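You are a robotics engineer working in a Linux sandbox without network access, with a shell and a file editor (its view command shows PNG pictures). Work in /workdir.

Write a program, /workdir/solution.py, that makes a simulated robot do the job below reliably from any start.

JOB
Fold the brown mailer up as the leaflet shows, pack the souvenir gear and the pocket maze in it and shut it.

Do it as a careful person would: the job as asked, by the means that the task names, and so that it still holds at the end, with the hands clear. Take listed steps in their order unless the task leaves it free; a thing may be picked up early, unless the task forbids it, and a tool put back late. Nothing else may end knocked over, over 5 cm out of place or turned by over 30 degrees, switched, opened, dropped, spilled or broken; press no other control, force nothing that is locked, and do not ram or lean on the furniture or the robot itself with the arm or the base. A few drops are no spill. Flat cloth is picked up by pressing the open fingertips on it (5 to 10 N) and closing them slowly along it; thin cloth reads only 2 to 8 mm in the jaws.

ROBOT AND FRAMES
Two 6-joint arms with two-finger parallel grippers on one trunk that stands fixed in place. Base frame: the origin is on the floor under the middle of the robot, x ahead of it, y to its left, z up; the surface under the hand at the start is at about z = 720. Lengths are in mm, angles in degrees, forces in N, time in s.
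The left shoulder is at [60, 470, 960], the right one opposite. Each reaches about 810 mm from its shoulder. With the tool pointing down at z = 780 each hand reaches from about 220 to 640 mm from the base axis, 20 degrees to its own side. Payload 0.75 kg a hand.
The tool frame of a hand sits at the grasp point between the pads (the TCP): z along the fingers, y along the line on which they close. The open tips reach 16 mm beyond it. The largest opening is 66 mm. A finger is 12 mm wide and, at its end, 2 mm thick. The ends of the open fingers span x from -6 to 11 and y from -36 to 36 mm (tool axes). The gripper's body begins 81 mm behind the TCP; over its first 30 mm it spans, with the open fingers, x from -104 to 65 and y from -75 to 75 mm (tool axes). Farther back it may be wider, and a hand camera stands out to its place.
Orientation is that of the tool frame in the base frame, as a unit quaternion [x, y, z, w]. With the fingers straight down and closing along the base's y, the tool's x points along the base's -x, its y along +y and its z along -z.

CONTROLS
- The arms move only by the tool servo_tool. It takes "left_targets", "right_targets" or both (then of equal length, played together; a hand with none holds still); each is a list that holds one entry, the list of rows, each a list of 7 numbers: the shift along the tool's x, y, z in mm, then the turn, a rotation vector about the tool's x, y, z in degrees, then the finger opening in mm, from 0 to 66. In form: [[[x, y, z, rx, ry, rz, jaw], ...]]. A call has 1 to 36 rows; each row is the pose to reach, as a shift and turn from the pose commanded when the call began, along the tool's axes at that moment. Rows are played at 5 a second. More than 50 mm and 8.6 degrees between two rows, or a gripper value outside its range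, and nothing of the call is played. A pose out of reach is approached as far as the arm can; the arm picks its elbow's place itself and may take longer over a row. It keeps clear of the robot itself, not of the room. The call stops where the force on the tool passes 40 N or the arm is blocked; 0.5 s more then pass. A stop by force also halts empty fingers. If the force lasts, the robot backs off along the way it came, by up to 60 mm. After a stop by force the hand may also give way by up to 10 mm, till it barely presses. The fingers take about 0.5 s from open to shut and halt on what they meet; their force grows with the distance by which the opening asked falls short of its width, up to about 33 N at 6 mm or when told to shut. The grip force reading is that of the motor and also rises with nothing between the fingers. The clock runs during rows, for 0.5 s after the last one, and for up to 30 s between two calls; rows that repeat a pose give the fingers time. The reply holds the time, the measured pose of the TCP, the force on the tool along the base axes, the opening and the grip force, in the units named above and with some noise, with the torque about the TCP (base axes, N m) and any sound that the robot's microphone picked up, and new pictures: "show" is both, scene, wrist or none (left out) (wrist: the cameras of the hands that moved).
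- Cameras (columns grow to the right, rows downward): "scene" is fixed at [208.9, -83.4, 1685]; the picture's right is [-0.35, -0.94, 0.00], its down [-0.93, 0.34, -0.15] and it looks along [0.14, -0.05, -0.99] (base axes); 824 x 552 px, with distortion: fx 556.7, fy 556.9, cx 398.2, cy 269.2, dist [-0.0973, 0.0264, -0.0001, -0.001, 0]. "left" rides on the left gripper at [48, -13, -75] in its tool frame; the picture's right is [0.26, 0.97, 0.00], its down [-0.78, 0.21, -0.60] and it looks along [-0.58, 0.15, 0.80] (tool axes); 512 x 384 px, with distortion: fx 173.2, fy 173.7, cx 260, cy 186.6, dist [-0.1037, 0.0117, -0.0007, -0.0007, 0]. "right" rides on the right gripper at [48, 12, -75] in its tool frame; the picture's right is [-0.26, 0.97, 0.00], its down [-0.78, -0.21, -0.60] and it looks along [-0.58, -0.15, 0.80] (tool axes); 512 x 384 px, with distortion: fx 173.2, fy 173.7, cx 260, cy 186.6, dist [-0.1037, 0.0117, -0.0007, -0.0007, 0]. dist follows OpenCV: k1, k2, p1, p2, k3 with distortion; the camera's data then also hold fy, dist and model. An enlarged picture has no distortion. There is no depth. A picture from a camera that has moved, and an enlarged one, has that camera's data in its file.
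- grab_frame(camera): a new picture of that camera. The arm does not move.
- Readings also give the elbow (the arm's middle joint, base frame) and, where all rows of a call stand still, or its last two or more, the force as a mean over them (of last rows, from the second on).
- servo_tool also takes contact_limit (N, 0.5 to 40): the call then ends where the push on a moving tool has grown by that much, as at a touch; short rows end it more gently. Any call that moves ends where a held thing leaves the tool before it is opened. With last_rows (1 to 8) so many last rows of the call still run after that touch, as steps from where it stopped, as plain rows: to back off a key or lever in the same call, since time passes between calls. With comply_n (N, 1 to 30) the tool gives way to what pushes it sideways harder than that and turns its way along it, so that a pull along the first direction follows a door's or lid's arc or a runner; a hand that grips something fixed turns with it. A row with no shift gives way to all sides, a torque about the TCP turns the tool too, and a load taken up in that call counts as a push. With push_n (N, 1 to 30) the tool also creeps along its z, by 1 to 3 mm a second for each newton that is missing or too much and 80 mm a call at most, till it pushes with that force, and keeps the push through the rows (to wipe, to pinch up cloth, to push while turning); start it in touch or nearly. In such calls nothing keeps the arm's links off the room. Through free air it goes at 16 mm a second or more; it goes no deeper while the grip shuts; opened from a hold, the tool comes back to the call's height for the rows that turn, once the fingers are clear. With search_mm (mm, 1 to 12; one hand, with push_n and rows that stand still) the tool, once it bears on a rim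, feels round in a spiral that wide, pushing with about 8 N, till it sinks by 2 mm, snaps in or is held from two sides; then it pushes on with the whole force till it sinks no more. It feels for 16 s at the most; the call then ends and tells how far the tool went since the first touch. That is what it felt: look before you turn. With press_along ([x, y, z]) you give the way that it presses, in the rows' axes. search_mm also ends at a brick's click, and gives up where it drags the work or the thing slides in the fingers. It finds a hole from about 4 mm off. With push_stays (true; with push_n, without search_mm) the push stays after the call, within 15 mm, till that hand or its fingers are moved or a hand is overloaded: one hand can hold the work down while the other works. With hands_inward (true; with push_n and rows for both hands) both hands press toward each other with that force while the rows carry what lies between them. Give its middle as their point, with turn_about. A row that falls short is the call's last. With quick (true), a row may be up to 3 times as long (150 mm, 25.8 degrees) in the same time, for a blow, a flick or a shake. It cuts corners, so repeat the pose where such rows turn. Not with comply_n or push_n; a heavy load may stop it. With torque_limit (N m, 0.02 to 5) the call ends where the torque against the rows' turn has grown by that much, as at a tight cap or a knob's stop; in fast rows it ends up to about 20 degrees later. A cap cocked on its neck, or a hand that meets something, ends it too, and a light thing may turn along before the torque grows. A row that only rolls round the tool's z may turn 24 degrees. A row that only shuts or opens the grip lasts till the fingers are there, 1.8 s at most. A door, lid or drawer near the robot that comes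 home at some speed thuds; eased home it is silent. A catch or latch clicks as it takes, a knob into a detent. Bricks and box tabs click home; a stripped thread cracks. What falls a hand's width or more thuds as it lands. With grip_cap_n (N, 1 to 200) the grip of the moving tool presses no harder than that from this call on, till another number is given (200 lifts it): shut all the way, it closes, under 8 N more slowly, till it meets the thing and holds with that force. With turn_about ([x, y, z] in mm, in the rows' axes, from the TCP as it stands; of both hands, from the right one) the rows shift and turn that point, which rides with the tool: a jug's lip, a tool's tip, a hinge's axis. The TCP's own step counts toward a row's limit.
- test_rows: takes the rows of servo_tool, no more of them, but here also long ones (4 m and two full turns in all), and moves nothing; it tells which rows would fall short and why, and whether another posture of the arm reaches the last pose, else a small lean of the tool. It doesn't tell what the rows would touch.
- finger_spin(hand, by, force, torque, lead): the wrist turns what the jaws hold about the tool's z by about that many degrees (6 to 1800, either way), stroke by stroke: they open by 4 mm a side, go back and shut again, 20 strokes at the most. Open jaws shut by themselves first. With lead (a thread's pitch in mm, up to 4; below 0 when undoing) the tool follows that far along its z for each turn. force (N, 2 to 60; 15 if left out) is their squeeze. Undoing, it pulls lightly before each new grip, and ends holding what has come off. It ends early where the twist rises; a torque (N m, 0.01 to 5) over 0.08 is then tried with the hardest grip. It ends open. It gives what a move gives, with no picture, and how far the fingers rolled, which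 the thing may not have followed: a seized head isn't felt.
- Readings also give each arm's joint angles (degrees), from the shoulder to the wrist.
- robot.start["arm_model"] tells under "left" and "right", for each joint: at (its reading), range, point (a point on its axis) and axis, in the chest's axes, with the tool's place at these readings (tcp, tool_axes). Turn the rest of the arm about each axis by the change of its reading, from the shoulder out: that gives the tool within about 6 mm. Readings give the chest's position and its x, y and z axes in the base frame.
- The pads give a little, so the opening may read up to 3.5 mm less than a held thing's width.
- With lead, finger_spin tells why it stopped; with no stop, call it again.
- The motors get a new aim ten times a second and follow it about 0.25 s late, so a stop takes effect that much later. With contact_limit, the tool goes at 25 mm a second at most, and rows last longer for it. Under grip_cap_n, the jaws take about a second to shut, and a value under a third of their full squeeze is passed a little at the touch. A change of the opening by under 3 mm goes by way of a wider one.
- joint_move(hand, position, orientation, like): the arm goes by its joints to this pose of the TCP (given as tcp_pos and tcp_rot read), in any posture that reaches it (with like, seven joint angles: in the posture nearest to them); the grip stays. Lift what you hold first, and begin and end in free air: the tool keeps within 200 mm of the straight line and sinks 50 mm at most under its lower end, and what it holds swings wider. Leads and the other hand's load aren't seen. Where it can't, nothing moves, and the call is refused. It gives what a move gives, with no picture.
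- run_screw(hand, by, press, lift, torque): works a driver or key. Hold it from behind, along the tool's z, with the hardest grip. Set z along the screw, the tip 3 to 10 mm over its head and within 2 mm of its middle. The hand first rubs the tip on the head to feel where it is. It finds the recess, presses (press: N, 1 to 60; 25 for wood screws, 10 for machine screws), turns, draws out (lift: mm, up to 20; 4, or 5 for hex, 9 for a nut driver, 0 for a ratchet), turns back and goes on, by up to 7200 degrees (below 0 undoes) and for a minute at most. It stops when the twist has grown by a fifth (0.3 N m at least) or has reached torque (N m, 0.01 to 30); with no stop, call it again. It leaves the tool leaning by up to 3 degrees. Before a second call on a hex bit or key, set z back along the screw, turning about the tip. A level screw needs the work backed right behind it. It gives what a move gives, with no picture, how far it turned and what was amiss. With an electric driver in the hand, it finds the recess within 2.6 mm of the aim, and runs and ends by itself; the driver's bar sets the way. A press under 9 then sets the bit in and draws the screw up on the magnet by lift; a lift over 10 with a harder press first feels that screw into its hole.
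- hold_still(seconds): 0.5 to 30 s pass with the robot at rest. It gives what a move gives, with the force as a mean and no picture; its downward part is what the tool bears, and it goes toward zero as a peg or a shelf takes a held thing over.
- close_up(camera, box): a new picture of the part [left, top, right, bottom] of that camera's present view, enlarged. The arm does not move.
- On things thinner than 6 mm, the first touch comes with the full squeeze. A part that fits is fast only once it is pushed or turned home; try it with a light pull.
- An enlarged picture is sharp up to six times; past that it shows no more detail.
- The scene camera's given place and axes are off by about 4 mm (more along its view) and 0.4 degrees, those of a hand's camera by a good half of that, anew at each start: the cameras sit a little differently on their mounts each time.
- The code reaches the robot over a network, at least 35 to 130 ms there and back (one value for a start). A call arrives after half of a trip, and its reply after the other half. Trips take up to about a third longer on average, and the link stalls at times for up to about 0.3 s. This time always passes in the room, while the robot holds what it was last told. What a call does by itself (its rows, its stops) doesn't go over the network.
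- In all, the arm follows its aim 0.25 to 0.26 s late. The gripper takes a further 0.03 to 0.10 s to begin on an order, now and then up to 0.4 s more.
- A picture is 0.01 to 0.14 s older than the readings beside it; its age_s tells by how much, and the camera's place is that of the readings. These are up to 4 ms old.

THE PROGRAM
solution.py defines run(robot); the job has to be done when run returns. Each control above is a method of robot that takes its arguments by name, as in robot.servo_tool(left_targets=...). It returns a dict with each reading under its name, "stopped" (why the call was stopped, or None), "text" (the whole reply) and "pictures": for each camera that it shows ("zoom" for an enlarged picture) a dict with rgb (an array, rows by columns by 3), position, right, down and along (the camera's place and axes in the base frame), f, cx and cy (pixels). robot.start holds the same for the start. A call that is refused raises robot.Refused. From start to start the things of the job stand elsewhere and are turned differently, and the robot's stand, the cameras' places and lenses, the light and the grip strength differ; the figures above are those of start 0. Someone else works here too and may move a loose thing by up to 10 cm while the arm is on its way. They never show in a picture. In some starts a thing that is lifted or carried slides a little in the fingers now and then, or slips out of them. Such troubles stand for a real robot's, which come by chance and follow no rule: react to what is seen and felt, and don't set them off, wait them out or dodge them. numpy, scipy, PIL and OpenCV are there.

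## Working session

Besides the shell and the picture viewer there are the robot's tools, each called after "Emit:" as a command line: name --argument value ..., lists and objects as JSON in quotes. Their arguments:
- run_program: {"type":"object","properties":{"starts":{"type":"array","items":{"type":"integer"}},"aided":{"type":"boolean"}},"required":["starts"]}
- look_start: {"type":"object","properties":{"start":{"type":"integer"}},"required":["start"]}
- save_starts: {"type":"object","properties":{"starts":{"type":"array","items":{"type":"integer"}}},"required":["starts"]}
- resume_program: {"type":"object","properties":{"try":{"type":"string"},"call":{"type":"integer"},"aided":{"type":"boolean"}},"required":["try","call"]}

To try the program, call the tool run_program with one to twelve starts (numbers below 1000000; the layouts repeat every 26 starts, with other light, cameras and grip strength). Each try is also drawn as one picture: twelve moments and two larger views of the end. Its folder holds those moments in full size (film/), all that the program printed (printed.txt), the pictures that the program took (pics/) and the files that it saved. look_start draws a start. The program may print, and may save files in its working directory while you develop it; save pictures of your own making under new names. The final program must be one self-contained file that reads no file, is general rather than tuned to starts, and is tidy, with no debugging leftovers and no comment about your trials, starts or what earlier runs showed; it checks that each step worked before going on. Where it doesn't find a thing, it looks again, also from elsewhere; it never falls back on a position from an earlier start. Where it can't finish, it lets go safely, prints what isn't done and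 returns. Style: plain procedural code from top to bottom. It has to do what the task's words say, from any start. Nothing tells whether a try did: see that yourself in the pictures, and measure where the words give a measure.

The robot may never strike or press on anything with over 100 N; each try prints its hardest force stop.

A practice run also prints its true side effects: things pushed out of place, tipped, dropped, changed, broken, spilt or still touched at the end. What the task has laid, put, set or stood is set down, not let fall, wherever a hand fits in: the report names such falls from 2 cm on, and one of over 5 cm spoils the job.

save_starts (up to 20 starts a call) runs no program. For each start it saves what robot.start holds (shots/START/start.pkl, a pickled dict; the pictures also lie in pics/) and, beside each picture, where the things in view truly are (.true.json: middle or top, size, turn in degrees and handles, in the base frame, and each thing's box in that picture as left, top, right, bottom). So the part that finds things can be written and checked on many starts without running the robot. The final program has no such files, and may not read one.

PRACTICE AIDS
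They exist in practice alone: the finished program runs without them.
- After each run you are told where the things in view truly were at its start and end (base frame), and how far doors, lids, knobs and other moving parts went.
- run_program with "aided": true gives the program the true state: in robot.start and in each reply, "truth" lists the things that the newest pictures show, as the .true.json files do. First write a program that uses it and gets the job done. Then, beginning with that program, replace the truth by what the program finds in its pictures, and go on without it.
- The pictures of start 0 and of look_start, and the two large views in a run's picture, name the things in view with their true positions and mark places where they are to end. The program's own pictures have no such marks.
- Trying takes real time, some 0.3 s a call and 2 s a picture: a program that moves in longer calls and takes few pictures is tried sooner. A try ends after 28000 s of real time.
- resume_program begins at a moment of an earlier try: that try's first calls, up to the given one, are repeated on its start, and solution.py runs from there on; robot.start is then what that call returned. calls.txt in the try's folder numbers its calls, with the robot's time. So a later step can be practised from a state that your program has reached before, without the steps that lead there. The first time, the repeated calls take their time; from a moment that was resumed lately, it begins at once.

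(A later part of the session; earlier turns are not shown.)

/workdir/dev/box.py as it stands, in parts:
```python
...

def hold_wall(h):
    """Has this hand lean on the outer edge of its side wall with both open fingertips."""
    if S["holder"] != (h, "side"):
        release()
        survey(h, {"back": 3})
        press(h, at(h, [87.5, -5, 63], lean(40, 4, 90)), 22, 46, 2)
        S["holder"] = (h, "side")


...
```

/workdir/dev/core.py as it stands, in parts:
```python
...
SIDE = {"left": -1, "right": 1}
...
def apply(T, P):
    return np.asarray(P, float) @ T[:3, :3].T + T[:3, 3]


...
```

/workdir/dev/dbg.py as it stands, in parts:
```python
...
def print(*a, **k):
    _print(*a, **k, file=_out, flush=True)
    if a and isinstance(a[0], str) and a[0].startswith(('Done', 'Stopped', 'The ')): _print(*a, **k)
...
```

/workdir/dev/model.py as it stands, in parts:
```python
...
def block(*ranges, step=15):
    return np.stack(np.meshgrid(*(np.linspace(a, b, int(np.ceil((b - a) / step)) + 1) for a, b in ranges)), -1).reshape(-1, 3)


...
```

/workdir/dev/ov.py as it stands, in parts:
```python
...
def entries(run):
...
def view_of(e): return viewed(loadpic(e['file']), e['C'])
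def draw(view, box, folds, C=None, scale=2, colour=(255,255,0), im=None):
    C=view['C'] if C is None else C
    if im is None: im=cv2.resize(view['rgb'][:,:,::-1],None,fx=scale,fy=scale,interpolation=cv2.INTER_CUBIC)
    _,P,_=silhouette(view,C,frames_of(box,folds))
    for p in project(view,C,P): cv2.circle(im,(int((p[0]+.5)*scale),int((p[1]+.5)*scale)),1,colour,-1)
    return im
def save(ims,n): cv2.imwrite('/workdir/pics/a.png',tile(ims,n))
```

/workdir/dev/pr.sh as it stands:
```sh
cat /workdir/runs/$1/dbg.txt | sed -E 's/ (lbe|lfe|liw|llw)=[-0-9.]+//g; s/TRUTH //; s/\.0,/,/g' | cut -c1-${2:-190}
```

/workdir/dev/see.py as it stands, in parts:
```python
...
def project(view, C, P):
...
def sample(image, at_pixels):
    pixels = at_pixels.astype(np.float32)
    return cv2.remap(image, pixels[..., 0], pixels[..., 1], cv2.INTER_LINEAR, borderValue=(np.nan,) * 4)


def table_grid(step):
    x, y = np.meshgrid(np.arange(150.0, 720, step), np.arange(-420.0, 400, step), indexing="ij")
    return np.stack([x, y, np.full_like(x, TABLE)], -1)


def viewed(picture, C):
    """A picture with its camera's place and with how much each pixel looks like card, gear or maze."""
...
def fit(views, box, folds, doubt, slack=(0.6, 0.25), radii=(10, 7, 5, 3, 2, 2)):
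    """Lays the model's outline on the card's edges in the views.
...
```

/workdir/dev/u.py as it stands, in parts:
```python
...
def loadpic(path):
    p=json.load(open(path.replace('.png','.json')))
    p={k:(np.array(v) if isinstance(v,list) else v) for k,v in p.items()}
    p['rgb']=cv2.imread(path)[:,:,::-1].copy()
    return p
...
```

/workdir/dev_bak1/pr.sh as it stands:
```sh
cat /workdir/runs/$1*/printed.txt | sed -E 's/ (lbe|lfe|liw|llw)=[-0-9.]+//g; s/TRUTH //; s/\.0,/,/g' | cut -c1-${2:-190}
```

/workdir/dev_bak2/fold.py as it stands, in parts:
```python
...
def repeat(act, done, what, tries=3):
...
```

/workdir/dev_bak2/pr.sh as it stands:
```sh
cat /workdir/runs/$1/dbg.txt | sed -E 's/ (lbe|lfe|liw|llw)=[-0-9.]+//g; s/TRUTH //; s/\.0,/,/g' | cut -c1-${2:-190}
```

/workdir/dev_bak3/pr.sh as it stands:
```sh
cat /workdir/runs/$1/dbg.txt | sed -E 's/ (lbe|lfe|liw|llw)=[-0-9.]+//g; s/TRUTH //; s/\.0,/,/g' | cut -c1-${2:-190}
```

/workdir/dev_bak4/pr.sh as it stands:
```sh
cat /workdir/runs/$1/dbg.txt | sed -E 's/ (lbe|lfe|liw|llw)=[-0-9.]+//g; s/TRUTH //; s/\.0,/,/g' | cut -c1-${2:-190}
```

```bash
cd /workdir; for d in runs/070_start* runs/073_start*; do echo "== ${d##*/}"; grep -A1 "^lid (36, 65, 118)\|^lid (13, 65\|^lid (-1\|^lid pressed" $d/dbg.txt | grep -v '^--' | head -8 | sed -E 's/ (lbe|lfe|liw|llw|lwt|rfe|riw|row|rwt|rbe|fw|bw|low|rlw)=[-0-9.]+//g; s/TRUTH //; s/\.0,/,/g; s/rot \[[^]]*\] //; s/^lid \(([-0-9]+)[^)]*\)/\1/' | paste - - | cut -c1-150; done
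```

```text
== 070_start0
== 070_start1
36 [342, 40, 721.0] -87.0 0 l=55.4 tf=110.0	 l tip [-10.2 -21.8  91.7] err [ 1.3 -2.9 -1.1] F [ 5.   2.3 -2.1] w 38.2 2.2
13 [342, 40, 721.0] -87.0 0 l=76.9 tf=100.7	 l tip [-11.7 -30.6  70.4] err [-0.2  0.1 -2.2] F [-6.1 -3.2  4.2] w 38.1 0.3
-1 [333, 43, 721.0] -82.0 0 l=91.3 tf=88.3	 l tip [-13.7 -47.7  58.2] err [-2.1  0.9 -2.5] F [0.8 2.7 6.7] w 66.1 0.8
== 070_start10
== 070_start12
36 [348, 39, 721.0] -87.0 0 l=57.1 tf=112.8	 l tip [ -9.1 -22.9  90.4] err [ 2.5 -4.  -2.4] F [ 6.7  1.9 -1.9] w 37.1 3.0
13 [348, 39, 721.0] -87.0 0 l=79.1 tf=99.1	 l tip [-11.9 -32.2  69.1] err [-0.4 -1.5 -3.4] F [-2.7 -2.8  4.2] w 38.6 0.0
-1 [348, 39, 721.0] -87.0 0 l=91.3 tf=88.2	 l tip [-13.6 -48.   58.8] err [-2.1  0.7 -1.9] F [-3.2  1.5 15.1] w 65.8 0.1
== 070_start15
36 [346, 41, 721.0] -90.0 0 l=58.3 tf=114.5	 l tip [-10.1 -23.6  91.1] err [ 1.4 -4.7 -1.7] F [ 8.6  1.8 -0.3] w 39.0 1.1
13 [346, 41, 721.0] -90.0 0 l=78.1 tf=99.5	 l tip [-11.4 -31.9  70. ] err [ 0.1 -1.1 -2.6] F [-1.1 -1.9  5.3] w 39.7 2.0
-1 [345, 41, 721.0] -90.0 0 l=91.3 tf=88.2	 l tip [-13.4 -47.1  59. ] err [-1.9  1.5 -1.7] F [ 0.4  3.  13.1] w 65.9 0.1
== 070_start16
36 [341, 36, 721.0] -86.0 0 l=55.0 tf=112.1	 l tip [-11.1 -21.7  93.2] err [ 0.4 -2.8  0.4] F [ 9.3  3.2 -0.9] w 37.8 2.7
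13 [341, 36, 721.0] -86.0 0 l=79.0 tf=99.1	 l tip [-12.4 -30.2  68.9] err [-0.9  0.6 -3.6] F [-7.7 -4.9  3.4] w 39.1 0.0
-1 [340, 37, 721.0] -86.0 0 l=91.3 tf=88.2	 l tip [-13.7 -47.5  58.7] err [-2.1  1.1 -2. ] F [-1.9  1.4 13. ] w 65.8 0.0
== 070_start25
36 [344, 41, 721.0] -88.0 0 l=56.7 tf=116.7	 l tip [-10.5 -21.9  91. ] err [ 1.  -3.  -1.9] F [ 4.9  2.6 -1.4] w 37.7 3.9
13 [344, 41, 721.0] -88.0 0 l=79.8 tf=98.7	 l tip [-11.5 -31.   68.9] err [ 0.  -0.2 -3.6] F [-7.1 -4.8  5.1] w 39.2 1.2
-1 [343, 41, 721.0] -87.0 0 l=91.3 tf=88.2	 l tip [-14.  -47.2  60. ] err [-2.5  1.4 -0.7] F [-3.6  0.7 13.9] w 66.1 0.0
== 070_start6
36 [342, 40, 721.0] -88.0 0 l=58.1 tf=113.9	 l tip [-10.8 -22.4  92.3] err [ 0.7 -3.5 -0.6] F [7.1 0.3 0. ] w 38.3 1.3
13 [340, 41, 721.0] -88.0 0 l=70.3 tf=114.3	 l tip [-11.2 -27.   77.8] err [0.4 3.8 5.3] F [-11.1  -3.4   5. ] w 38.8 4.6
-1 [336, 42, 721.0] -85.0 0 l=83.9 tf=95.3	 l tip [ -9.1 -45.9  67.6] err [2.4 2.8 6.9] F [-1.1  0.1  7.3] w 65.9 0.5
== 070_start7
36 [340, 38, 721.0] -87.0 0 l=54.6 tf=114.7	 l tip [-10.3 -22.   92.5] err [ 1.2 -3.1 -0.4] F [ 8.   1.8 -1.2] w 37.5 2.9
13 [340, 38, 721.0] -87.0 0 l=77.2 tf=100.6	 l tip [-11.8 -30.8  70.3] err [-0.2 -0.  -2.3] F [-7.  -5.   3.6] w 39.2 1.2
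-1 [339, 39, 721.0] -86.0 0 l=91.3 tf=88.2	 l tip [-14.5 -46.1  58.6] err [-3.   2.6 -2.1] F [-0.4  1.7 11.4] w 65.9 0.1
== 070_start9
36 [341, 37, 721.0] -88.0 0 l=56.9 tf=116.1	 l tip [-11.1 -21.7  89.5] err [ 0.5 -2.8 -3.3] F [ 8.8  2.4 -1.4] w 39.2 1.0
13 [339, 37, 721.0] -87.0 0 l=76.7 tf=106.7	 l tip [-12.3 -29.9  70.9] err [-0.8  0.9 -1.6] F [-3.  -1.3  5.2] w 40.8 5.3
-1 [339, 38, 721.0] -87.0 0 l=91.3 tf=88.2	 l tip [-14.2 -45.7  59.9] err [-2.6  2.9 -0.8] F [-3.2  1.3 11.7] w 65.8 0.8
== 073_start0
36 [346, 41, 721.0] -89.0 0 l=54.9 tf=116.5	 l tip [-10.7 -21.8  92. ] err [ 0.9 -2.9 -0.9] F [ 7.2  1.5 -2.8] w 37.8 3.2
13 [346, 41, 721.0] -89.0 0 l=78.0 tf=99.7	 l tip [-11.3 -31.4  69.9] err [ 0.2 -0.7 -2.6] F [-6.  -4.3  4.5] w 39.3 1.3
-1 [346, 41, 721.0] -89.0 0 l=91.3 tf=88.2	 l tip [-13.9 -47.   59. ] err [-2.3  1.7 -1.7] F [-0.7  1.  10.9] w 65.8 0.0
lid pressed [346, 41, 721.0] -89.0 0 l=91.3 tf=88.2	 l tip [-14.3 -25.   58.8] err [ 0.7 -0.  -0.2] F [-1.2 -0.6 17. ] w 0.1 24.9
== 073_start10
== 073_start11
36 [348, 38, 721.0] -91.0 0 l=59.3 tf=100.7	 l tip [-10.3 -26.1  93.8] err [ 1.2 -7.2  1. ] F [ 4.5 -2.1  4.1] w 39.9 2.2
13 [348, 38, 721.0] -92.0 0 l=78.2 tf=84.1	 l tip [-10.9 -30.7  72.3] err [ 0.6  0.1 -0.2] F [-8.3 -5.9  6.3] w 40.2 4.7
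-1 [348, 38, 721.0] -91.0 0 l=86.3 tf=46.8	 l tip [-12.8 -45.3  66.7] err [-1.3  3.3  6. ] F [-2.3  1.9 18.6] w 65.9 0.0
36 [355, 36, 721.0] -93.0 0 l=61.3 tf=99.1	 l tip [ -9.7 -25.9  93.2] err [ 1.9 -7.   0.4] F [ 4.  -2.3  1.9] w 40.3 2.5
== 073_start13
== 073_start14
36 [348, 39, 721.0] -88.0 0 l=54.1 tf=116.7	 l tip [-10.3 -20.8  92. ] err [ 1.2 -2.  -0.8] F [9.2 1.9 0. ] w 38.5 2.8
13 [348, 40, 721.0] -88.0 0 l=79.8 tf=98.5	 l tip [-13.  -31.6  68. ] err [-1.4 -0.8 -4.6] F [-8.4 -5.1  3.3] w 38.1 0.6
-1 [341, 41, 721.0] -86.0 0 l=91.3 tf=88.2	 l tip [-13.6 -46.8  58.9] err [-2.1  1.8 -1.8] F [ 0.7  2.6 11.9] w 65.8 0.1
lid pressed [341, 41, 721.0] -86.0 0 l=91.3 tf=88.2	 l tip [-14.9 -25.   58.2] err [ 0.1 -0.  -0.8] F [-1.6  0.3 15.5] w 0.0 20.9
== 073_start17
36 [340, 34, 721.0] -89.0 0 l=55.8 tf=115.5	 l tip [-10.4 -21.6  92.1] err [ 1.2 -2.7 -0.7] F [8.9 4.5 0.5] w 37.6 3.6
13 [344, 37, 721.0] -90.0 0 l=79.8 tf=98.7	 l tip [-13.5 -30.3  69.6] err [-1.9  0.4 -2.9] F [-6.7 -3.7  4.1] w 38.0 1.2
-1 [334, 37, 721.0] -90.0 0 l=91.3 tf=88.2	 l tip [-13.5 -47.7  60.1] err [-2.   1.  -0.7] F [-1.1  1.6 12.9] w 65.9 0.6
lid pressed [334, 35, 721.0] -90.0 0 l=91.4 tf=88.2	 l tip [-14.6 -25.6  59. ] err [ 0.4 -0.6 -0. ] F [-1.5 -0.7 20.7] w 0.0 25.9
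== 073_start18
36 [349, 43, 721.0] -88.0 0 l=55.0 tf=118.4	 l tip [-10.9 -21.3  90.9] err [ 0.6 -2.4 -2. ] F [ 9.1  2.7 -1. ] w 38.1 3.0
13 [349, 43, 721.0] -88.0 0 l=78.4 tf=99.7	 l tip [-12.2 -31.7  69.3] err [-0.7 -0.9 -3.3] F [-7.8 -4.4  4.6] w 39.8 4.4
-1 [348, 44, 721.0] -88.0 0 l=91.3 tf=88.2	 l tip [-13.7 -47.   59.2] err [-2.1  1.7 -1.5] F [-2.5  0.5 11.1] w 66.1 0.1
lid pressed [348, 44, 721.0] -88.0 0 l=91.3 tf=88.2	 l tip [-14.1 -25.9  58.8] err [ 0.9 -0.9 -0.2] F [-0.9 -0.3 16.3] w 0.0 26.2
== 073_start2
36 [344, 36, 721.0] -88.0 0 l=60.5 tf=99.0	 l tip [ -9.4 -26.2  92.3] err [ 2.1 -7.4 -0.6] F [ 7.2 -2.   2.1] w 39.5 1.9
13 [344, 36, 721.0] -88.0 0 l=80.8 tf=73.8	 l tip [-11.3 -33.4  68.7] err [ 0.3 -2.7 -3.8] F [-6.8 -3.6  4.2] w 38.7 0.1
-1 [344, 36, 721.0] -88.0 0 l=86.2 tf=49.3	 l tip [-13.1 -46.1  65.8] err [-1.6  2.5  5.1] F [-6.5 -1.3 17.4] w 65.9 0.0
36 [349, 37, 721.0] -88.0 0 l=61.1 tf=99.5	 l tip [ -9.5 -26.   90.7] err [ 2.  -7.2 -2.2] F [ 6.6 -1.4  0.8] w 39.2 1.7
== 073_start3
36 [339, 38, 721.0] -86.0 0 l=55.2 tf=109.3	 l tip [-10.2 -22.3  92.6] err [ 1.3 -3.4 -0.2] F [ 4.5  0.5 -0.3] w 39.1 1.7
13 [339, 38, 721.0] -86.0 0 l=78.8 tf=99.4	 l tip [-12.4 -30.9  69.2] err [-0.8 -0.2 -3.4] F [-4.5 -2.2  3.3] w 38.7 0.8
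-1 [338, 38, 721.0] -86.0 0 l=91.3 tf=88.2	 l tip [-13.3 -48.   58.5] err [-1.8  0.6 -2.2] F [ 0.8  2.3 10.4] w 65.6 0.2
lid pressed [338, 38, 721.0] -86.0 0 l=91.3 tf=88.2	 l tip [-14.  -26.5  58.1] err [ 1.  -1.5 -0.9] F [ 1.   0.7 15.6] w 0.0 20.7
== 073_start4
36 [341, 40, 721.0] -87.0 0 l=56.8 tf=111.6	 l tip [-10.5 -22.5  91.3] err [ 1.1 -3.6 -1.6] F [ 8.3  2.3 -1. ] w 39.1 0.8
13 [341, 40, 721.0] -87.0 0 l=80.8 tf=97.9	 l tip [-13.6 -32.3  67. ] err [-2.1 -1.6 -5.5] F [-3.7 -2.6  4.8] w 39.2 0.2
-1 [341, 40, 721.0] -86.0 0 l=91.3 tf=88.2	 l tip [-14.1 -46.1  58.3] err [-2.5  2.6 -2.4] F [-0.6  2.6 17.4] w 65.7 0.1
lid pressed [341, 40, 721.0] -86.0 0 l=91.3 tf=88.2	 l tip [-15.4 -24.2  58.2] err [-0.4  0.8 -0.8] F [-1.8  0.3 16.8] w 0.2 23.5
== 073_start5
36 [344, 35, 721.0] -84.0 0 l=55.3 tf=115.0	 l tip [-10.8 -21.2  91.2] err [ 0.7 -2.3 -1.6] F [ 8.3  2.1 -0.1] w 39.5 1.0
13 [344, 35, 721.0] -84.0 0 l=77.4 tf=100.2	 l tip [-12.5 -30.7  70.3] err [-1.   0.  -2.2] F [-8.3 -3.8  5.4] w 39.1 1.6
-1 [343, 35, 721.0] -84.0 0 l=91.3 tf=88.3	 l tip [-14.1 -46.2  58.8] err [-2.5  2.5 -1.9] F [-0.2  3.1  9.7] w 66.2 0.0
lid pressed [343, 35, 721.0] -84.0 0 l=91.3 tf=88.2	 l tip [-15.  -24.4  58.3] err [-0.   0.6 -0.7] F [-1.1  0.1 16.9] w 0.3 23.6
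== 073_start8
36 [341, 41, 721.0] -89.0 0 l=56.1 tf=111.4	 l tip [-11.  -22.7  91.7] err [ 0.5 -3.8 -1.2] F [ 2.2  0.6 -2.2] w 38.7 2.8
13 [341, 41, 721.0] -89.0 0 l=78.7 tf=99.6	 l tip [-12.5 -30.8  69.8] err [-1.  -0.  -2.8] F [-7.7 -3.6  4.1] w 38.0 0.1
-1 [340, 42, 721.0] -88.0 0 l=91.3 tf=88.2	 l tip [-14.  -47.2  59.4] err [-2.5  1.4 -1.3] F [ 0.4  2.3 13.2] w 66.1 0.1
lid pressed [340, 42, 721.0] -88.0 0 l=91.4 tf=88.2	 l tip [-15.  -24.4  59.1] err [-0.   0.6  0.1] F [-2.5 -1.9 18.7] w 0.0 22.9
```

```bash
cd /workdir; sh dev/pr.sh 073_start5 190 | sed -n '/^lid (-1/,$p'; for s in 0 3 4 8 14 17 18; do sh dev/pr.sh 073_start$s 190 | sed -n '/^lid (-1/,$p' | grep -o " l=[0-9.]*" | tr '\n' ' '; echo; done; sh dev/pr.sh 073_start5 190 | sed -n '/MARK packed/,/MARK wings/p' | cut -c1-170
```

```text
lid (-1, 67) [343, 35, 721.0] -84.0 0 fw=89.1 lwt=82.9 l=91.3 rbe=90.0 riw=93.5 rlw=93.3 row=90.4 rwt=85.7 tf=88.3
 l tip [-14.1 -46.2  58.8] err [-2.5  2.5 -1.9] rot [0.4 0.3 0.1] F [-0.2  3.1  9.7] w 66.2 0.0
detour left [16, 25] 25
  fit left 0.91 0.92 0.71 0.52 [340.7  39. ] -84.3 moved [-2.3 -4. ] l=85.2
survey [343, 35, 721.0] -84.0 0 bw=91.3 fw=89.0 low=89.6 lwt=82.9 l=86.6 rbe=89.5 riw=93.6 rlw=93.3 row=89.5 rwt=85.7 tf=92.9
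  probe lid 25 172 0.28
  probe lid 54 67 0.22
press l tip [-15.  -24.4  58.3] err [-0.   0.6 -0.7] rot [ 0.2 -0.  -0.1] F [-0.5  1.4 12.9] w 0.3 23.9
lid pressed [343, 35, 721.0] -84.0 0 bw=91.3 fw=89.0 low=89.6 lwt=82.9 l=91.3 rlw=93.3 row=89.5 rwt=85.7 tf=88.2
 l tip [-15.  -24.4  58.3] err [-0.   0.6 -0.7] rot [ 0.1 -0.1  0. ] F [-1.1  0.1 16.9] w 0.3 23.6
  fit left 0.92 0.93 0.72 0.53 [340.1  38.9] -84.4 moved [ 0.  -0.6] l=85.4
survey [343, 35, 721.0] -84.0 0 bw=91.3 fw=89.0 low=89.6 lwt=82.9 l=87.3 rlw=93.3 row=89.5 rwt=85.7 tf=92.2
  probe lid 25 174 0.27
  probe lid 54 67 0.22
Done.
end [343, 35, 721.0] -84.0 0 low=89.6 lwt=82.9 l=87.3 rlw=93.3 row=89.5 rwt=85.7 tf=92.2
 None None None 
MARK end call 629 t 1294.3
 l=91.3  l=85.4  l=91.3  l=91.3  l=85.1  l=91.3  l=91.3 
 l=91.3  l=85.5  l=91.2  l=91.3  l=85.3  l=91.3  l=91.3 
 l=91.3  l=85.2  l=91.2  l=91.3  l=84.9  l=91.3  l=91.3 
 l=91.3  l=85.4  l=91.2  l=91.4  l=85.5  l=91.3  l=91.3 
 l=91.3  l=85.4  l=91.2  l=91.3  l=85.5  l=91.3  l=91.3 
 l=91.3  l=85.2  l=91.3  l=91.4  l=85.4  l=91.3  l=91.3 
 l=91.3  l=85.3  l=91.2  l=91.3  l=85.7  l=91.3  l=91.3 
MARK packed call 499 t 993.0
  fit left 0.99 [337.9  36.5] -89.3 moved [ 4.2 -1.1] b=83.8
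survey [339, 33, 721.0] -89.0 0 low=89.6 lwt=82.7 rbe=89.4 riw=95.3 row=89.5 rwt=83.9
press l tip [-85.   -4.6  64.6] err [2.5 0.4 1.6] rot [-0.4 -0.5  0.3] F [-8.8 -5.9 26.4] w 45.8 0.2
  fit right 0.97 [338.8  40.9] -89.0 moved [-4.4  0.9] b=83.5
survey [339, 33, 721.0] -89.0 0 bw=83.6 fw=90.4 low=90.5 lwt=82.7 rbe=89.4 riw=95.3 row=89.5 rwt=83.9
turned [341, 33, 721.0] -88.0 0 fw=90.4 low=90.5 lwt=82.8 l=3.8 rbe=89.4 rlw=-2.1 rwt=83.9 tf=121.0
 r tip [ 51.8  46.4 150.3] err [-0.2  0.5  2.9] rot [-0.3  0.5  0.2] F [ 6.4 -6.3  8.8] w 2.0 31.3
  fit right 0.76 0.76 [341.6  39.1] -87.5 moved [1.8 2.7] t=-4.4 b=82.6
survey [342, 32, 721.0] -88.0 0 bw=83.5 fw=90.4 low=90.4 lwt=82.8 rbe=89.4 rwt=83.9 tf=68.5
  fit right 0.73 [341.7  39.5] -87.4 moved [-0.3  0.1] b=82.2
survey [342, 32, 721.0] -88.0 0 bw=83.5 fw=90.4 low=90.4 lwt=82.8 rwt=83.9 tf=68.5
turned [342, 31, 721.0] -88.0 0 bw=83.5 fw=90.3 low=90.4 lwt=82.8 l=-3.1 rwt=83.9 tf=135.5
 r tip [ 51.4  51.1 157.2] err [-0.6  1.8  9.7] rot [0.6 1.2 0. ] F [ 4.2 -5.6 10.8] w 0.0 24.0
  fit right 0.75 0.69 [342.4  39.4] -87.0 moved [0.1 0.8] t=69.0 b=82.3
survey [343, 31, 721.0] -87.0 0 bw=83.5 fw=90.3 low=90.4 lwt=82.9 rwt=83.9 tf=80.3
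  fit right 0.76 [342.3  38.8] -87.0 moved [ 0.6 -0.2] b=82.2
survey [343, 31, 721.0] -87.0 0 bw=83.5 fw=90.3 low=90.4 lwt=82.9 rwt=83.9 tf=80.3
turned j1.9 g31.0 F[11.1 -4.7  1.8] [343, 31, 722.0] -87.0 1 bw=83.5 fw=90.3 low=90.4 lwt=82.9 rbe=89.4 riw=95.3 rlw=70.6 rwt=83.9 tf=80.2
 r tip [ 89.1  38.1 129.1] err [1.2 2.  0.9] rot [ 0.4 -0.3  0.3] F [11.1 -4.7  1.8] w 1.9 31.0
squeezed [343, 31, 722.0] -87.0 0 bw=83.5 low=90.4 lwt=82.9 l=-2.6 rbe=89.4 rlw=158.6 rwt=83.9 tf=80.0
 r tip [ 41.9  63.  118. ] err [-1.1 -0.1 -0.4] rot [ 0.  -0.1  0. ] F [ 7.  -8.3  3.9] w 18.5 0.7
  fit right 0.89 [345.5  37.8] -86.1 moved [1.2 3.1] b=82.1
survey [344, 30, 721.0] -86.0 0 bw=83.4 fw=90.2 low=90.1 lwt=82.9 rbe=89.4 riw=95.3 rlw=93.4 rwt=83.9 tf=80.0
  probe right wing 10 125 0.03
  probe right wing 36 122 0.02
  probe right wing 55 80 0.01
  fit right 0.79 [342.8  39.1] -85.5 moved [-1.5 -2.6] b=80.7
survey [344, 31, 721.0] -86.0 0 bw=83.4 fw=90.2 low=89.6 lwt=82.9 riw=95.3 rlw=93.4 row=89.5 rwt=83.9 tf=80.0
press r tip [85.2 -2.  67.3] err [-2.3  3.   4.3] rot [-0.2  0.7 -0.8] F [ 6.9 -4.8 27.7] w 46.5 1.7
  fit left 0.92 [343.7  35.3] -86.4 moved [3.8 0.5] b=81.4
survey [345, 32, 721.0] -86.0 0 bw=83.4 fw=90.2 low=89.5 lwt=82.9 rbe=91.1 riw=94.3 rlw=93.3 row=90.5 rwt=85.0 tf=80.0
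turned j2.0 g31.1 F[-9.2 -2.3  0.2] [345, 33, 721.0] -86.0 0 bw=83.4 fw=90.2 lwt=82.9 l=-2.2 rbe=91.0 riw=94.1 rlw=93.3 row=90.5 rwt=85.2 tf=80.0
 l tip [-88.9  39.3 128.4] err [-1.1  1.4 -0. ] rot [0.2 0.1 0.2] F [-9.2 -2.3  0.2] w 2.0 31.1
squeezed [346, 33, 721.0] -86.0 0 bw=83.4 lwt=82.9 l=-3.2 rbe=90.8 rfe=90.3 riw=93.9 rlw=93.3 row=90.5 rwt=85.4 tf=79.9
 l tip [-43.5  65.7 116.3] err [-0.6  0.9 -1.9] rot [-0.1  0.1  0.2] F [-5.7 -7.1  3.5] w 18.8 0.5
detour left [18, 25] 25
  fit left 0.93 [348.2  36.3] -85.9 moved [-0.7  4.5] b=83.1
survey [347, 33, 721.0] -86.0 0 bw=83.4 fw=90.1 lwt=82.9 rbe=90.8 rfe=90.1 riw=93.8 rlw=93.3 row=90.4 rwt=85.5 tf=79.9
  probe left wing 10 125 0.02
  probe left wing 36 122 0.02
  probe left wing 55 75 0.02
 None None None 
MARK wings call 580 t 1202.9
```

```bash
cd /workdir/dev; cat > q2.py <<'EOF'
from ov import *
L=entries('073_start5')
es=[e for e in L if 'stands' in e['by'] and e['n']>500][:2]
ims=[]
for e in es:
    v=view_of(e)
    for o in ({'tuck':69},):
        b,f,c,s,_=fit([v],e['box'],{**e['folds'],**o},{"place":8,"turn":3,"back":3,"tuck":11})
        print(e['n'],s,f['tuck'],f['back'])
        ims.append(draw(v,b,f,c[0]))
ims.append(cv2.resize(np.clip(np.nan_to_num(view_of(es[0])['tan'])*3+60,0,255).astype(np.uint8),None,fx=2,fy=2)[:,:,None].repeat(3,2))
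save([ims[0],ims[2]],2)
EOF
python q2.py
```

```text
519 0.7580645161290323 69.0 82.95206233580416
533 0.75 69.0 82.29815059516093
```

View /workdir/pics/a.png

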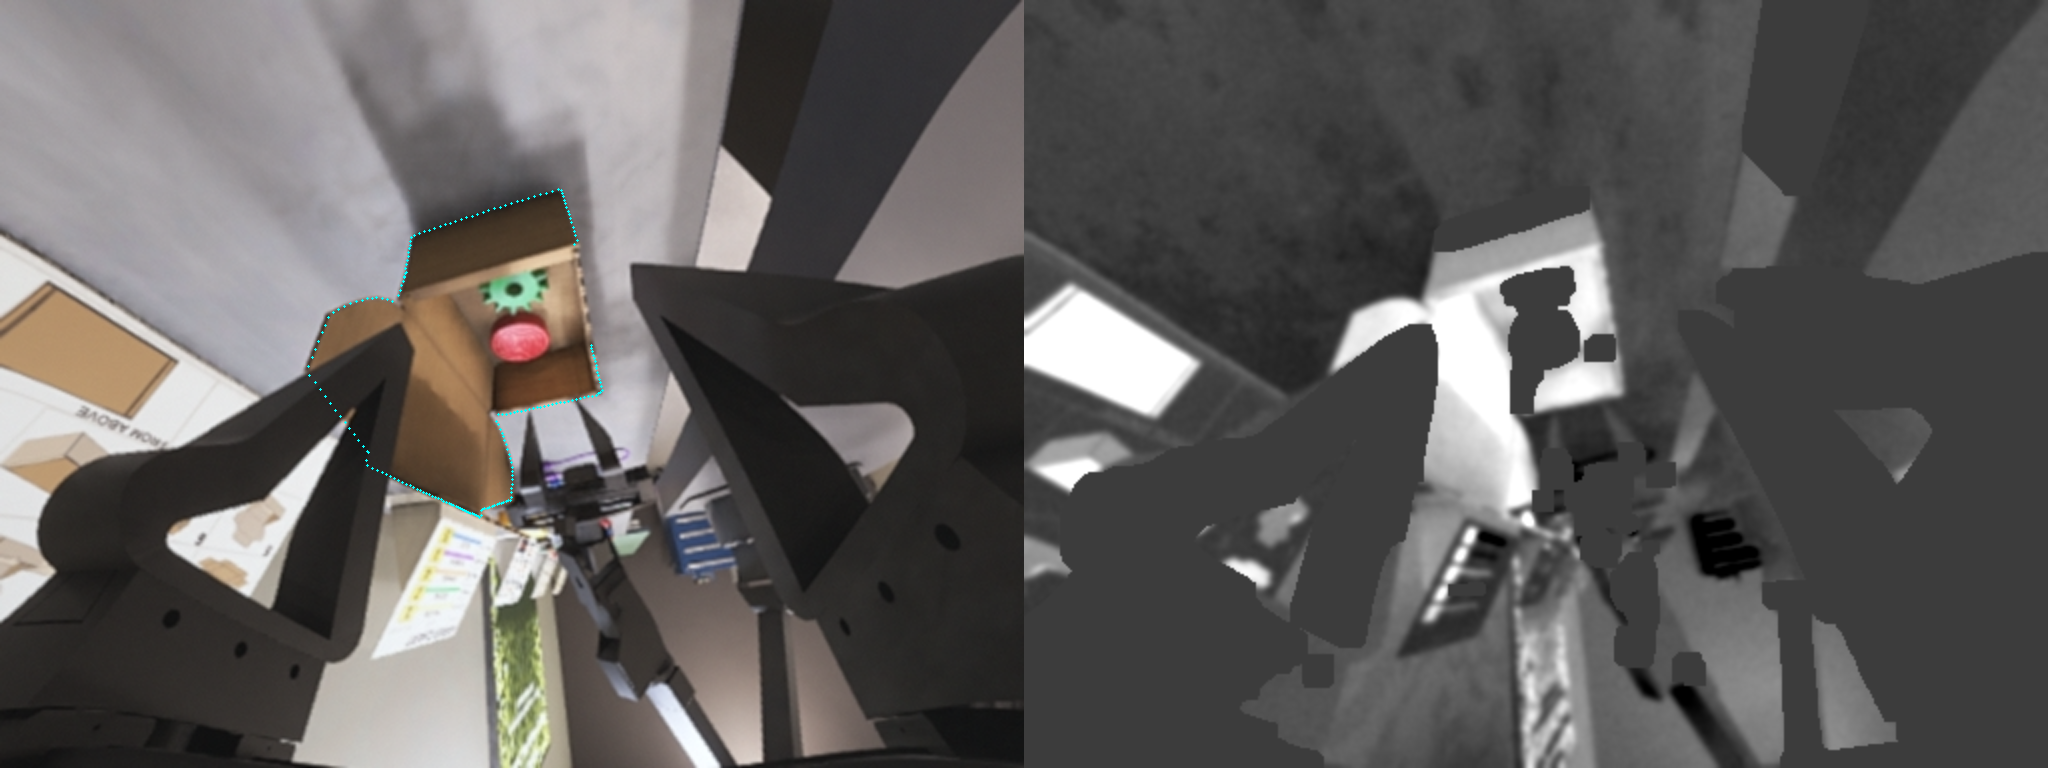

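```bash
cd /workdir; sh dev/pr.sh 073_start10 170 | sed -n '/MARK packed/,$p' | grep -v probe | head -48; echo ======; sh dev/pr.sh 073_start13 170 | sed -n '/MARK raised/,$p' | head -44
```

```text
MARK packed call 568 t 1063.6
  fit left 0.97 [340.2  36. ] -90.2 moved [ 3.5 -0.6] b=83.6
survey [332, 36, 721.0] -90.0 0 low=89.6 lwt=81.9 rbe=89.4 rfe=89.5 riw=99.1 row=89.6 rwt=80.1
press l tip [-86.7  -4.6  63.4] err [0.8 0.4 0.4] rot [ 0.1 -0.   0.4] F [-4.  -1.1 24.2] w 46.1 0.1
  fit right 0.97 [340.4  39.4] -89.8 moved [-3.4  0.2] b=83.8
survey [332, 36, 721.0] -90.0 0 bw=83.6 fw=90.2 low=90.4 lwt=81.9 rfe=89.5 riw=99.1 row=89.6 rwt=80.1
turned [334, 35, 721.0] -89.0 0 fw=90.2 low=90.2 lwt=81.9 l=3.5 rbe=89.4 rwt=80.1 tf=119.8
 r tip [ 50.5  41.7 147.5] err [-1.5 -3.5  0.2] rot [-0.6  0.4  0.7] F [ 2.9 -5.   5.6] w 2.2 25.9
  fit right 0.97 0.72 [342.4  39.8] -88.6 moved [-0.4  2. ] t=74.1 b=82.9
survey [334, 35, 721.0] -89.0 0 bw=83.6 fw=90.2 low=90.4 lwt=81.9 rbe=89.4 rwt=80.1 tf=67.3
  fit right 0.88 [342.3  39.7] -88.7 moved [ 0.1 -0.1] b=82.8
survey [334, 35, 721.0] -89.0 0 bw=83.6 fw=90.2 low=90.4 lwt=81.9 rwt=80.1 tf=67.3
turned j1.8 g25.8 F[ 7.5 -2.1  4.4] [333, 34, 722.0] -90.0 1 bw=83.6 fw=90.1 low=90.4 lwt=82.0 rbe=89.4 rlw=70.6 rwt=80.0 tf=67.2
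 r tip [ 89.2  37.3 129.8] err [1.4 2.5 1.8] rot [ 0.3 -0.5  0.4] F [ 7.5 -2.1  4.4] w 1.8 25.8
squeezed [334, 34, 722.0] -89.0 1 bw=83.5 low=90.4 lwt=82.0 l=-2.8 rbe=89.4 rlw=158.6 rwt=80.0 tf=67.3
 r tip [ 42.5  62.1 117.9] err [-0.4  0.1 -0.6] rot [-0.1  0.2 -0.2] F [ 5.9 -8.3  3.1] w 18.4 0.2
detour right [24, 25] 25
  fit right 0.97 [344.3  39.1] -88.4 moved [0.6 1.9] b=82.3
survey [335, 34, 722.0] -88.0 0 bw=83.5 fw=90.1 low=89.9 lwt=82.0 rbe=89.4 riw=99.2 rlw=93.4 rwt=80.0 tf=67.3
  fit right 0.77 [342.9  31.8] -90.5 moved [ 7.3 -1.6] b=85.9
survey [335, 34, 721.0] -88.0 0 bw=83.5 fw=90.1 low=89.6 lwt=82.0 rfe=89.5 riw=99.2 rlw=93.3 row=89.6 rwt=80.0 tf=67.3
press r tip [86.8 -4.3 60.5] err [-0.7  0.7 -2.5] rot [-0.3 -0.  -0.2] F [ 7.7 -4.4 22.6] w 46.1 0.8
  fit left 0.98 [343.4  35.2] -89.2 moved [-3.5  0.5] b=81.3
survey [336, 35, 721.0] -88.0 0 bw=83.5 fw=90.1 low=89.6 lwt=82.0 rbe=90.1 rfe=90.0 riw=99.3 rlw=93.3 row=90.4 rwt=79.9
turned j1.7 g25.8 F[-8.9 -4.4  2.4] [335, 36, 722.0] -88.0 0 bw=83.5 fw=90.1 lwt=82.0 l=-2.2 rbe=90.1 rfe=90.0 riw=99.3 rlw=93.3 row=90.4 rwt=79.9 tf=67.3
 l tip [-90.1  39.3 129.9] err [-2.3  1.1  1.5] rot [ 0.2  0.  -0.4] F [-8.9 -4.4  2.4] w 1.7 25.8
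squeezed [336, 36, 722.0] -88.0 0 bw=83.1 lwt=82.0 l=-3.2 rbe=89.8 rfe=89.8 riw=99.3 rlw=93.3 row=90.3 rwt=79.9 tf=67.3
 l tip [-43.2  65.7 117.1] err [-0.3  0.6 -1.1] rot [-0.3  0.4  0.1] F [-6.  -7.7  3.8] w 18.7 0.4
detour left [24, 25] 25
  fit left 0.95 [346.7  36.4] -88.7 moved [-1.1  3.3] b=82.1
survey [337, 37, 721.0] -89.0 0 bw=83.1 fw=90.0 lwt=82.0 rbe=89.6 rfe=89.6 riw=99.4 rlw=93.3 row=90.1 rwt=79.8 tf=67.3
 None None None 
MARK wings call 635 t 1235.0
  fit left 0.99 [344.4  36.5] -89.4 moved [-0.2 -2.3] b=81.3
survey [337, 37, 721.0] -89.0 0 bw=83.1 fw=90.0 low=89.6 lwt=82.0 rbe=89.6 rfe=89.6 riw=99.4 rlw=93.3 row=90.1 rwt=79.8
detour left [5, 19] 19
lid (np.float64(37.0), 86) [276, 36, 721.0] -85.0 0 bw=91.3 fw=90.0 lwt=82.0 l=6.1 rbe=89.5 rfe=89.5 riw=99.4 rlw=93.1 row=89.6 rwt=79.8 tf=67.2
 l tip [-10.2 -47.4 114.9] err [1.3 2.2 1.5] rot [ 0.1 -0.1  0. ] F [1.3 1.3 3.3] w 66.2 0.0
lid (65, 86) [276, 37, 725.0] -85.0 4 bw=91.3 lwt=82.0 l=2.2 rbe=89.5 rfe=89.5 riw=99.4 rlw=93.1 row=89.6 rwt=79.8 tf=63.3
 l tip [-11.8 -16.5 136.5] err [-0.2  0.4 -2.6] rot [-0.2  0.4  0. ] F [-9.5 -7.3 -0.3] w 66.2 0.1
detour left [6, 10] 10
  fit left 0.14 0.23 0.75 0.54 [283.4  37.4] -85.5 moved [ -1.5 -61. ] l=3.7 b=89.4
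survey [276, 37, 721.0] -85.0 0 bw=91.3 fw=90.0 lwt=82.0 l=2.5 rbe=89.5 rfe=89.5 riw=99.4 rlw=93.1 row=89.6 rwt=79.8 tf=54.7
  fit left 0.88 [283.3  38.1] -85.3 moved [-0.7 -0. ] b=90.2
survey [276, 37, 721.0] -85.0 0 bw=91.3 fw=90.0 low=89.6 lwt=82.0 l=2.5 rbe=89.5 rfe=89.5 riw=99.4 rlw=93.1 row=89.6 rwt=79.8
detour left [15, 25] 25
lid (np.float64(37.0), 86) [238, 34, 722.0] -82.0 14 bw=91.3 lwt=82.0 l=4.5 rbe=89.5 rfe=89.5 riw=99.4 rlw=93.1 row=89.6 rwt=79.8 tf=56.0
 l tip [-12.2 -48.2 113.6] err [-0.7  1.3  0.2] rot [ 0.2 -0.3  0.1] F [1.8 2.1 4.5] w 66.2 0.1
======
MARK raised call 365 t 709.6
  fit right 0.79 0.81 0.70 [377.7  37. ] -91.5 moved [ 0.1 -0.2] b=74.6
survey [384, 40, 722.0] -91.0 0 bw=74.7 fw=90.2 low=42.8 rfe=86.0 riw=15.0 row=46.7
  probe right outer 35 11 0.58
  fit right 0.89 0.93 [378.   36.9] -91.7 moved [0.1 0.3] b=74.6 ro=48.0
survey [384, 40, 722.0] -91.0 0 bw=74.7 fw=90.2 low=42.8 rfe=86.0 riw=15.0 row=46.6
top [384, 40, 723.0] -91.0 1 fw=91.3 low=41.2 l=2.7 rbe=86.4 riw=14.9 rlw=4.2 row=42.4
 r tip [ 67.6  55.8 102.8] err [ 1.6  2.8 -1.1] rot [ 0.2  0.3 -0.3] F [-5.5 10.9 -5.6] w 0.0 26.1
detour right [1, 21] 21
swept [385, 39, 721.0] -91.0 0 fw=90.0 low=41.2 rbe=88.4 rfe=89.1 riw=57.6 row=85.7 rwt=68.3
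 r tip [100.1 -27.5  44. ] err [-1.   1.2 -1.2] rot [ 0.4  0.2 -0. ] F [-4.3  2.1  8.8] w 66.0 0.2
squeezed [385, 39, 722.0] -92.0 0 bw=81.4 fw=89.9 low=41.2 rbe=89.5 rfe=89.5 riw=110.1 row=90.0 rwt=70.0
 r tip [ 85.1 -17.   10.1] err [-0.9 -1.  -0.9] rot [ 0.1 -0.2  0.1] F [ 5.9 -4.2  3.9] w 8.5 14.2
rocked [385, 38, 722.0] -92.0 0 bw=81.8 fw=89.8 low=41.2 rbe=89.9 rfe=89.8 riw=107.8 row=90.4 rwt=72.4
 r tip [ 85.9 -17.8   8.9] err [-0.1 -1.8 -2.1] rot [-0.5 -0.  -0.8] F [10.5 -5.3  6.3] w 9.5 17.1
detour right [12, 17] 17
  fit right 0.65 0.87 0.54 [378.9  36.5] -92.2 moved [0.3 0.9] b=82.0
survey [385, 38, 722.0] -92.0 0 bw=81.6 fw=89.7 low=41.2 rbe=79.8 rfe=86.1 riw=63.5 row=51.3 rwt=42.6
  probe right outer 35 36 0.61
  fit right 0.86 0.77 [378.7  36.3] -92.2 moved [ 0.2 -0.2] b=82.0 ro=55.0
survey [385, 38, 722.0] -92.0 0 bw=81.6 fw=89.7 low=41.2 riw=63.5 rwt=42.6
  fit right 0.63 0.85 0.56 [378.6  36.5] -92.1 moved [-0.2 -0.1] b=81.9
survey [385, 38, 722.0] -92.0 0 bw=81.6 fw=89.7 low=41.2 riw=63.5 rwt=42.6
  probe right outer 35 30 0.60
  fit right 0.87 0.75 [378.6  36.5] -91.9 moved [0. 0.] b=81.8 ro=54.7
survey [385, 38, 722.0] -92.0 0 bw=81.6 fw=89.7 low=41.2 riw=63.5 rwt=42.6
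  fit right 0.59 0.88 0.52 [379.   36.4] -92.2 moved [0.  0.4] b=82.1
survey [385, 38, 722.0] -92.0 0 bw=81.6 fw=89.7 low=41.2 riw=63.5 rwt=42.6
  probe right outer 35 25 0.57
  fit right 0.88 0.75 [378.7  36.7] -92.0 moved [-0.3 -0.3] b=81.9 ro=54.9
survey [385, 38, 722.0] -92.0 0 bw=81.6 fw=89.7 low=41.2 riw=63.5 rwt=42.6
top [385, 38, 723.0] -92.0 2 bw=90.3 fw=91.6 low=40.5 l=2.3 rbe=86.3 riw=63.4 rlw=5.1 row=48.1 rwt=42.6
 r tip [ 67.1  55.9 101.7] err [ 1.1  2.9 -2.2] rot [-0.  -0.1 -0.4] F [-4.3  7.5 -5.4] w 0.0 25.5
detour right [17, 24, 25] 25
swept [385, 38, 721.0] -92.0 0 fw=89.5 low=40.4 rbe=104.0 rfe=86.9 riw=77.4 row=60.5 rwt=40.1
 r tip [ 92.6 -30.2  51.7] err [-8.5 -1.5  6.4] rot [0.6 1.2 0.4] F [-5.9 -2.2 14.2] w 66.2 1.6
stopped: 422 stopped in row 13 (right hand): the force on the tool passed its limit at 40 N (the readings are from after the stop); the commanded pose is now the measured
The step broke off: it found no way there; nothing moved
resync right 20.71140119496842
   then 6.970472686810524
resync left 8.896595678308907
   then 6.358394552949441
  fit right 0.64 0.71 0.47 [386.1  34.4] -91.0 moved [2.1 7.5] b=84.1
survey [392, 35, 721.0] -90.0 0 bw=78.8 fw=79.8 low=40.2 rbe=80.6 rfe=81.3 riw=63.3 row=50.5 rwt=41.0
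```

```bash
cd /workdir/dev; cat > q2.py <<'EOF'
from ov import *
L=entries('073_start10')
es=[e for e in L if 'hold_wall' in e['by'] and e['h']=='right'][:1]
ims=[]
for e in es:
    v=view_of(e); print(e['folds'])
    im0=draw(v,e['box'],e['folds'])
    for rad in ((10, 7, 5, 3, 2, 2),(5,3,2,2)):
        b,f,c,s,_=fit([v],e['box'],e['folds'],{"place":8,"turn":3,"back":3},radii=rad)
        print(e['n'],s,b[:2,3],f['back'])
        ims.append(draw(v,b,f,c[0])[100:600,250:750])
ims.append(cv2.resize(np.clip(np.nan_to_num(v['tan'])*3+60,0,255).astype(np.uint8),None,fx=2,fy=2)[:,:,None].repeat(3,2)[100:600,250:750])
save(ims,3)
EOF
python q2.py; cd ..; for d in runs/070_start* runs/073_start*; do echo "${d##*/} $(grep -h '^calib' $d/dbg.txt | cut -c1-200)"; done | sed -E 's/calib ([0-9]\.[0-9]{2})[0-9]*/\1/; s/  +/ /g'
```

```text
{'left wing': np.float64(15.151777178209436), 'back': np.float64(82.26235545715498), 'right inner': 96, 'left inner': 96, 'front': 90, 'left front ear': 89.5, 'left back ear': 89.5, 'right front ear': 89.5, 'right back ear': 89.5, 'left outer': 89.5, 'right outer': 89.5, 'right top': 83, 'left top': 83, 'tuck': np.float64(74.05649770115771), 'right wing': 90}
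611 0.7652173913043478 [342.9   31.79] 85.87229816958983
611 0.75 [344.25  38.27] 83.07963387860542
070_start0 
070_start1 
070_start10 
070_start12 
070_start15 
070_start16 
070_start25 
070_start6 
070_start7 
070_start9 
073_start0 
073_start10 
073_start11 
073_start13 
073_start14 
073_start17 
073_start18 
073_start2 
073_start3 
073_start4 
073_start5 
073_start8 
```

View /workdir/pics/a.png

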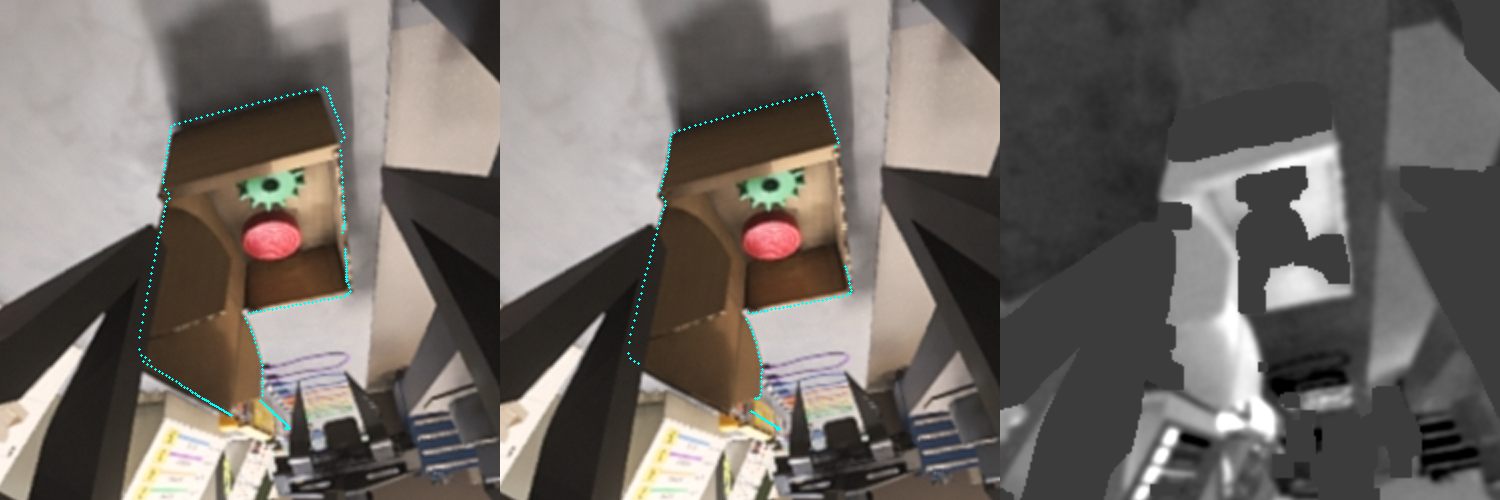

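```bash
cd /workdir/dev; cat > q3.py <<'EOF'
from ov import *
import sys
# colour statistics of dark pixels: on the model's card vs. elsewhere
for run in sys.argv[1:]:
    L=entries(run)
    for e in [e for e in L if 'hold_wall' in e['by']][:2]:
        pic=loadpic(e['file']); v=viewed(pic,e['C'])
        rgb=pic['rgb'].astype(np.float32); light=cv2.blur(rgb.mean(2),(5,5)); dark=light<0.27*np.percentile(light,85)
        table = sample(cv2.blur(rgb, (3, 3)), project(v, e['C'], table_grid(10)[9:42, 26:])).reshape(-1, 3) + 5
        table = table[table.mean(1) > 0.4 * np.percentile(light, 85)]
        warmth = table[:, 0] / table[:, 2]; table = table[warmth < np.percentile(warmth, 8) + 0.08]
        rgb /= np.clip(np.median(table / table.mean(1)[:, None], 0), 0.88, 1.12).astype(np.float32)
        t=cv2.blur(rgb[...,0]-rgb[...,2],(5,5))/(light+20)
        P=apply(e['box'],block((89.5*SIDE[e['h']],)*2,(-40,40),(8,50),step=4))
        uv=project(v,e['C'],P[None]); w=sample(t,uv)[0]; dk=sample(dark.astype(np.float32),uv)[0]
        m=np.zeros_like(dark); m[200:,:100]=1; m[200:,420:]=1
        print(run[4:],e['h'][0],'wall dark %.2f tan p5 %.2f med %.2f'%(np.nanmean(dk),np.nanpercentile(w,5),np.nanmedian(w)),'| fingers', np.percentile(t[dark&m],[50,90,99]))
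EOF
python q3.py 073_start10 073_start5 073_start2 073_start0 073_start3 073_start4 073_start8 073_start11 073_start14 073_start17 073_start18 070_start1 070_start16 070_start25
```

```text
start10 l wall dark 0.00 tan p5 0.33 med 0.40 | fingers [0.05 0.09 0.1 ]
start10 r wall dark 0.52 tan p5 0.34 med 0.40 | fingers [0.08 0.12 0.13]
start5 l wall dark 0.00 tan p5 0.26 med 0.39 | fingers [0.06 0.09 0.11]
start5 r wall dark 0.16 tan p5 0.35 med 0.42 | fingers [0.07 0.1  0.11]
start2 l wall dark 0.00 tan p5 0.33 med 0.42 | fingers [0.03 0.05 0.06]
start2 r wall dark 0.09 tan p5 0.29 med 0.37 | fingers [0.05 0.07 0.08]
start0 l wall dark 0.00 tan p5 0.37 med 0.44 | fingers [0.06 0.08 0.1 ]
start0 r wall dark 0.12 tan p5 0.33 med 0.40 | fingers [0.05 0.08 0.11]
start3 l wall dark 0.00 tan p5 0.30 med 0.41 | fingers [0.06 0.08 0.11]
start3 r wall dark 0.12 tan p5 0.35 med 0.41 | fingers [0.06 0.09 0.12]
start4 l wall dark 0.00 tan p5 0.32 med 0.42 | fingers [0.03 0.05 0.06]
start4 r wall dark 0.06 tan p5 0.30 med 0.37 | fingers [0.03 0.06 0.08]
start8 l wall dark 0.00 tan p5 0.31 med 0.39 | fingers [0.03 0.07 0.08]
start8 r wall dark 0.26 tan p5 0.29 med 0.37 | fingers [0.05 0.08 0.09]
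start11 l wall dark 0.00 tan p5 0.36 med 0.41 | fingers [0.04 0.06 0.07]
start11 r wall dark 0.13 tan p5 0.29 med 0.38 | fingers [0.04 0.07 0.11]
start14 l wall dark 0.00 tan p5 0.36 med 0.41 | fingers [0.06 0.08 0.09]
start14 r wall dark 0.37 tan p5 0.31 med 0.38 | fingers [0.06 0.09 0.11]
start17 l wall dark 0.00 tan p5 0.39 med 0.44 | fingers [0.07 0.09 0.11]
start17 r wall dark 0.20 tan p5 0.34 med 0.39 | fingers [0.06 0.08 0.11]
start18 l wall dark 0.00 tan p5 0.33 med 0.40 | fingers [0.08 0.1  0.12]
start18 r wall dark 0.26 tan p5 0.33 med 0.40 | fingers [0.06 0.11 0.16]
start1 l wall dark 0.00 tan p5 0.32 med 0.39 | fingers [0.08 0.1  0.11]
start1 r wall dark 0.37 tan p5 0.32 med 0.39 | fingers [0.05 0.09 0.1 ]
start16 l wall dark 0.00 tan p5 0.35 med 0.42 | fingers [0.06 0.08 0.1 ]
start16 r wall dark 0.17 tan p5 0.31 med 0.38 | fingers [0.05 0.08 0.1 ]
start25 l wall dark 0.00 tan p5 0.32 med 0.41 | fingers [0.04 0.07 0.09]
start25 r wall dark 0.11 tan p5 0.29 med 0.38 | fingers [0.04 0.08 0.11]
```

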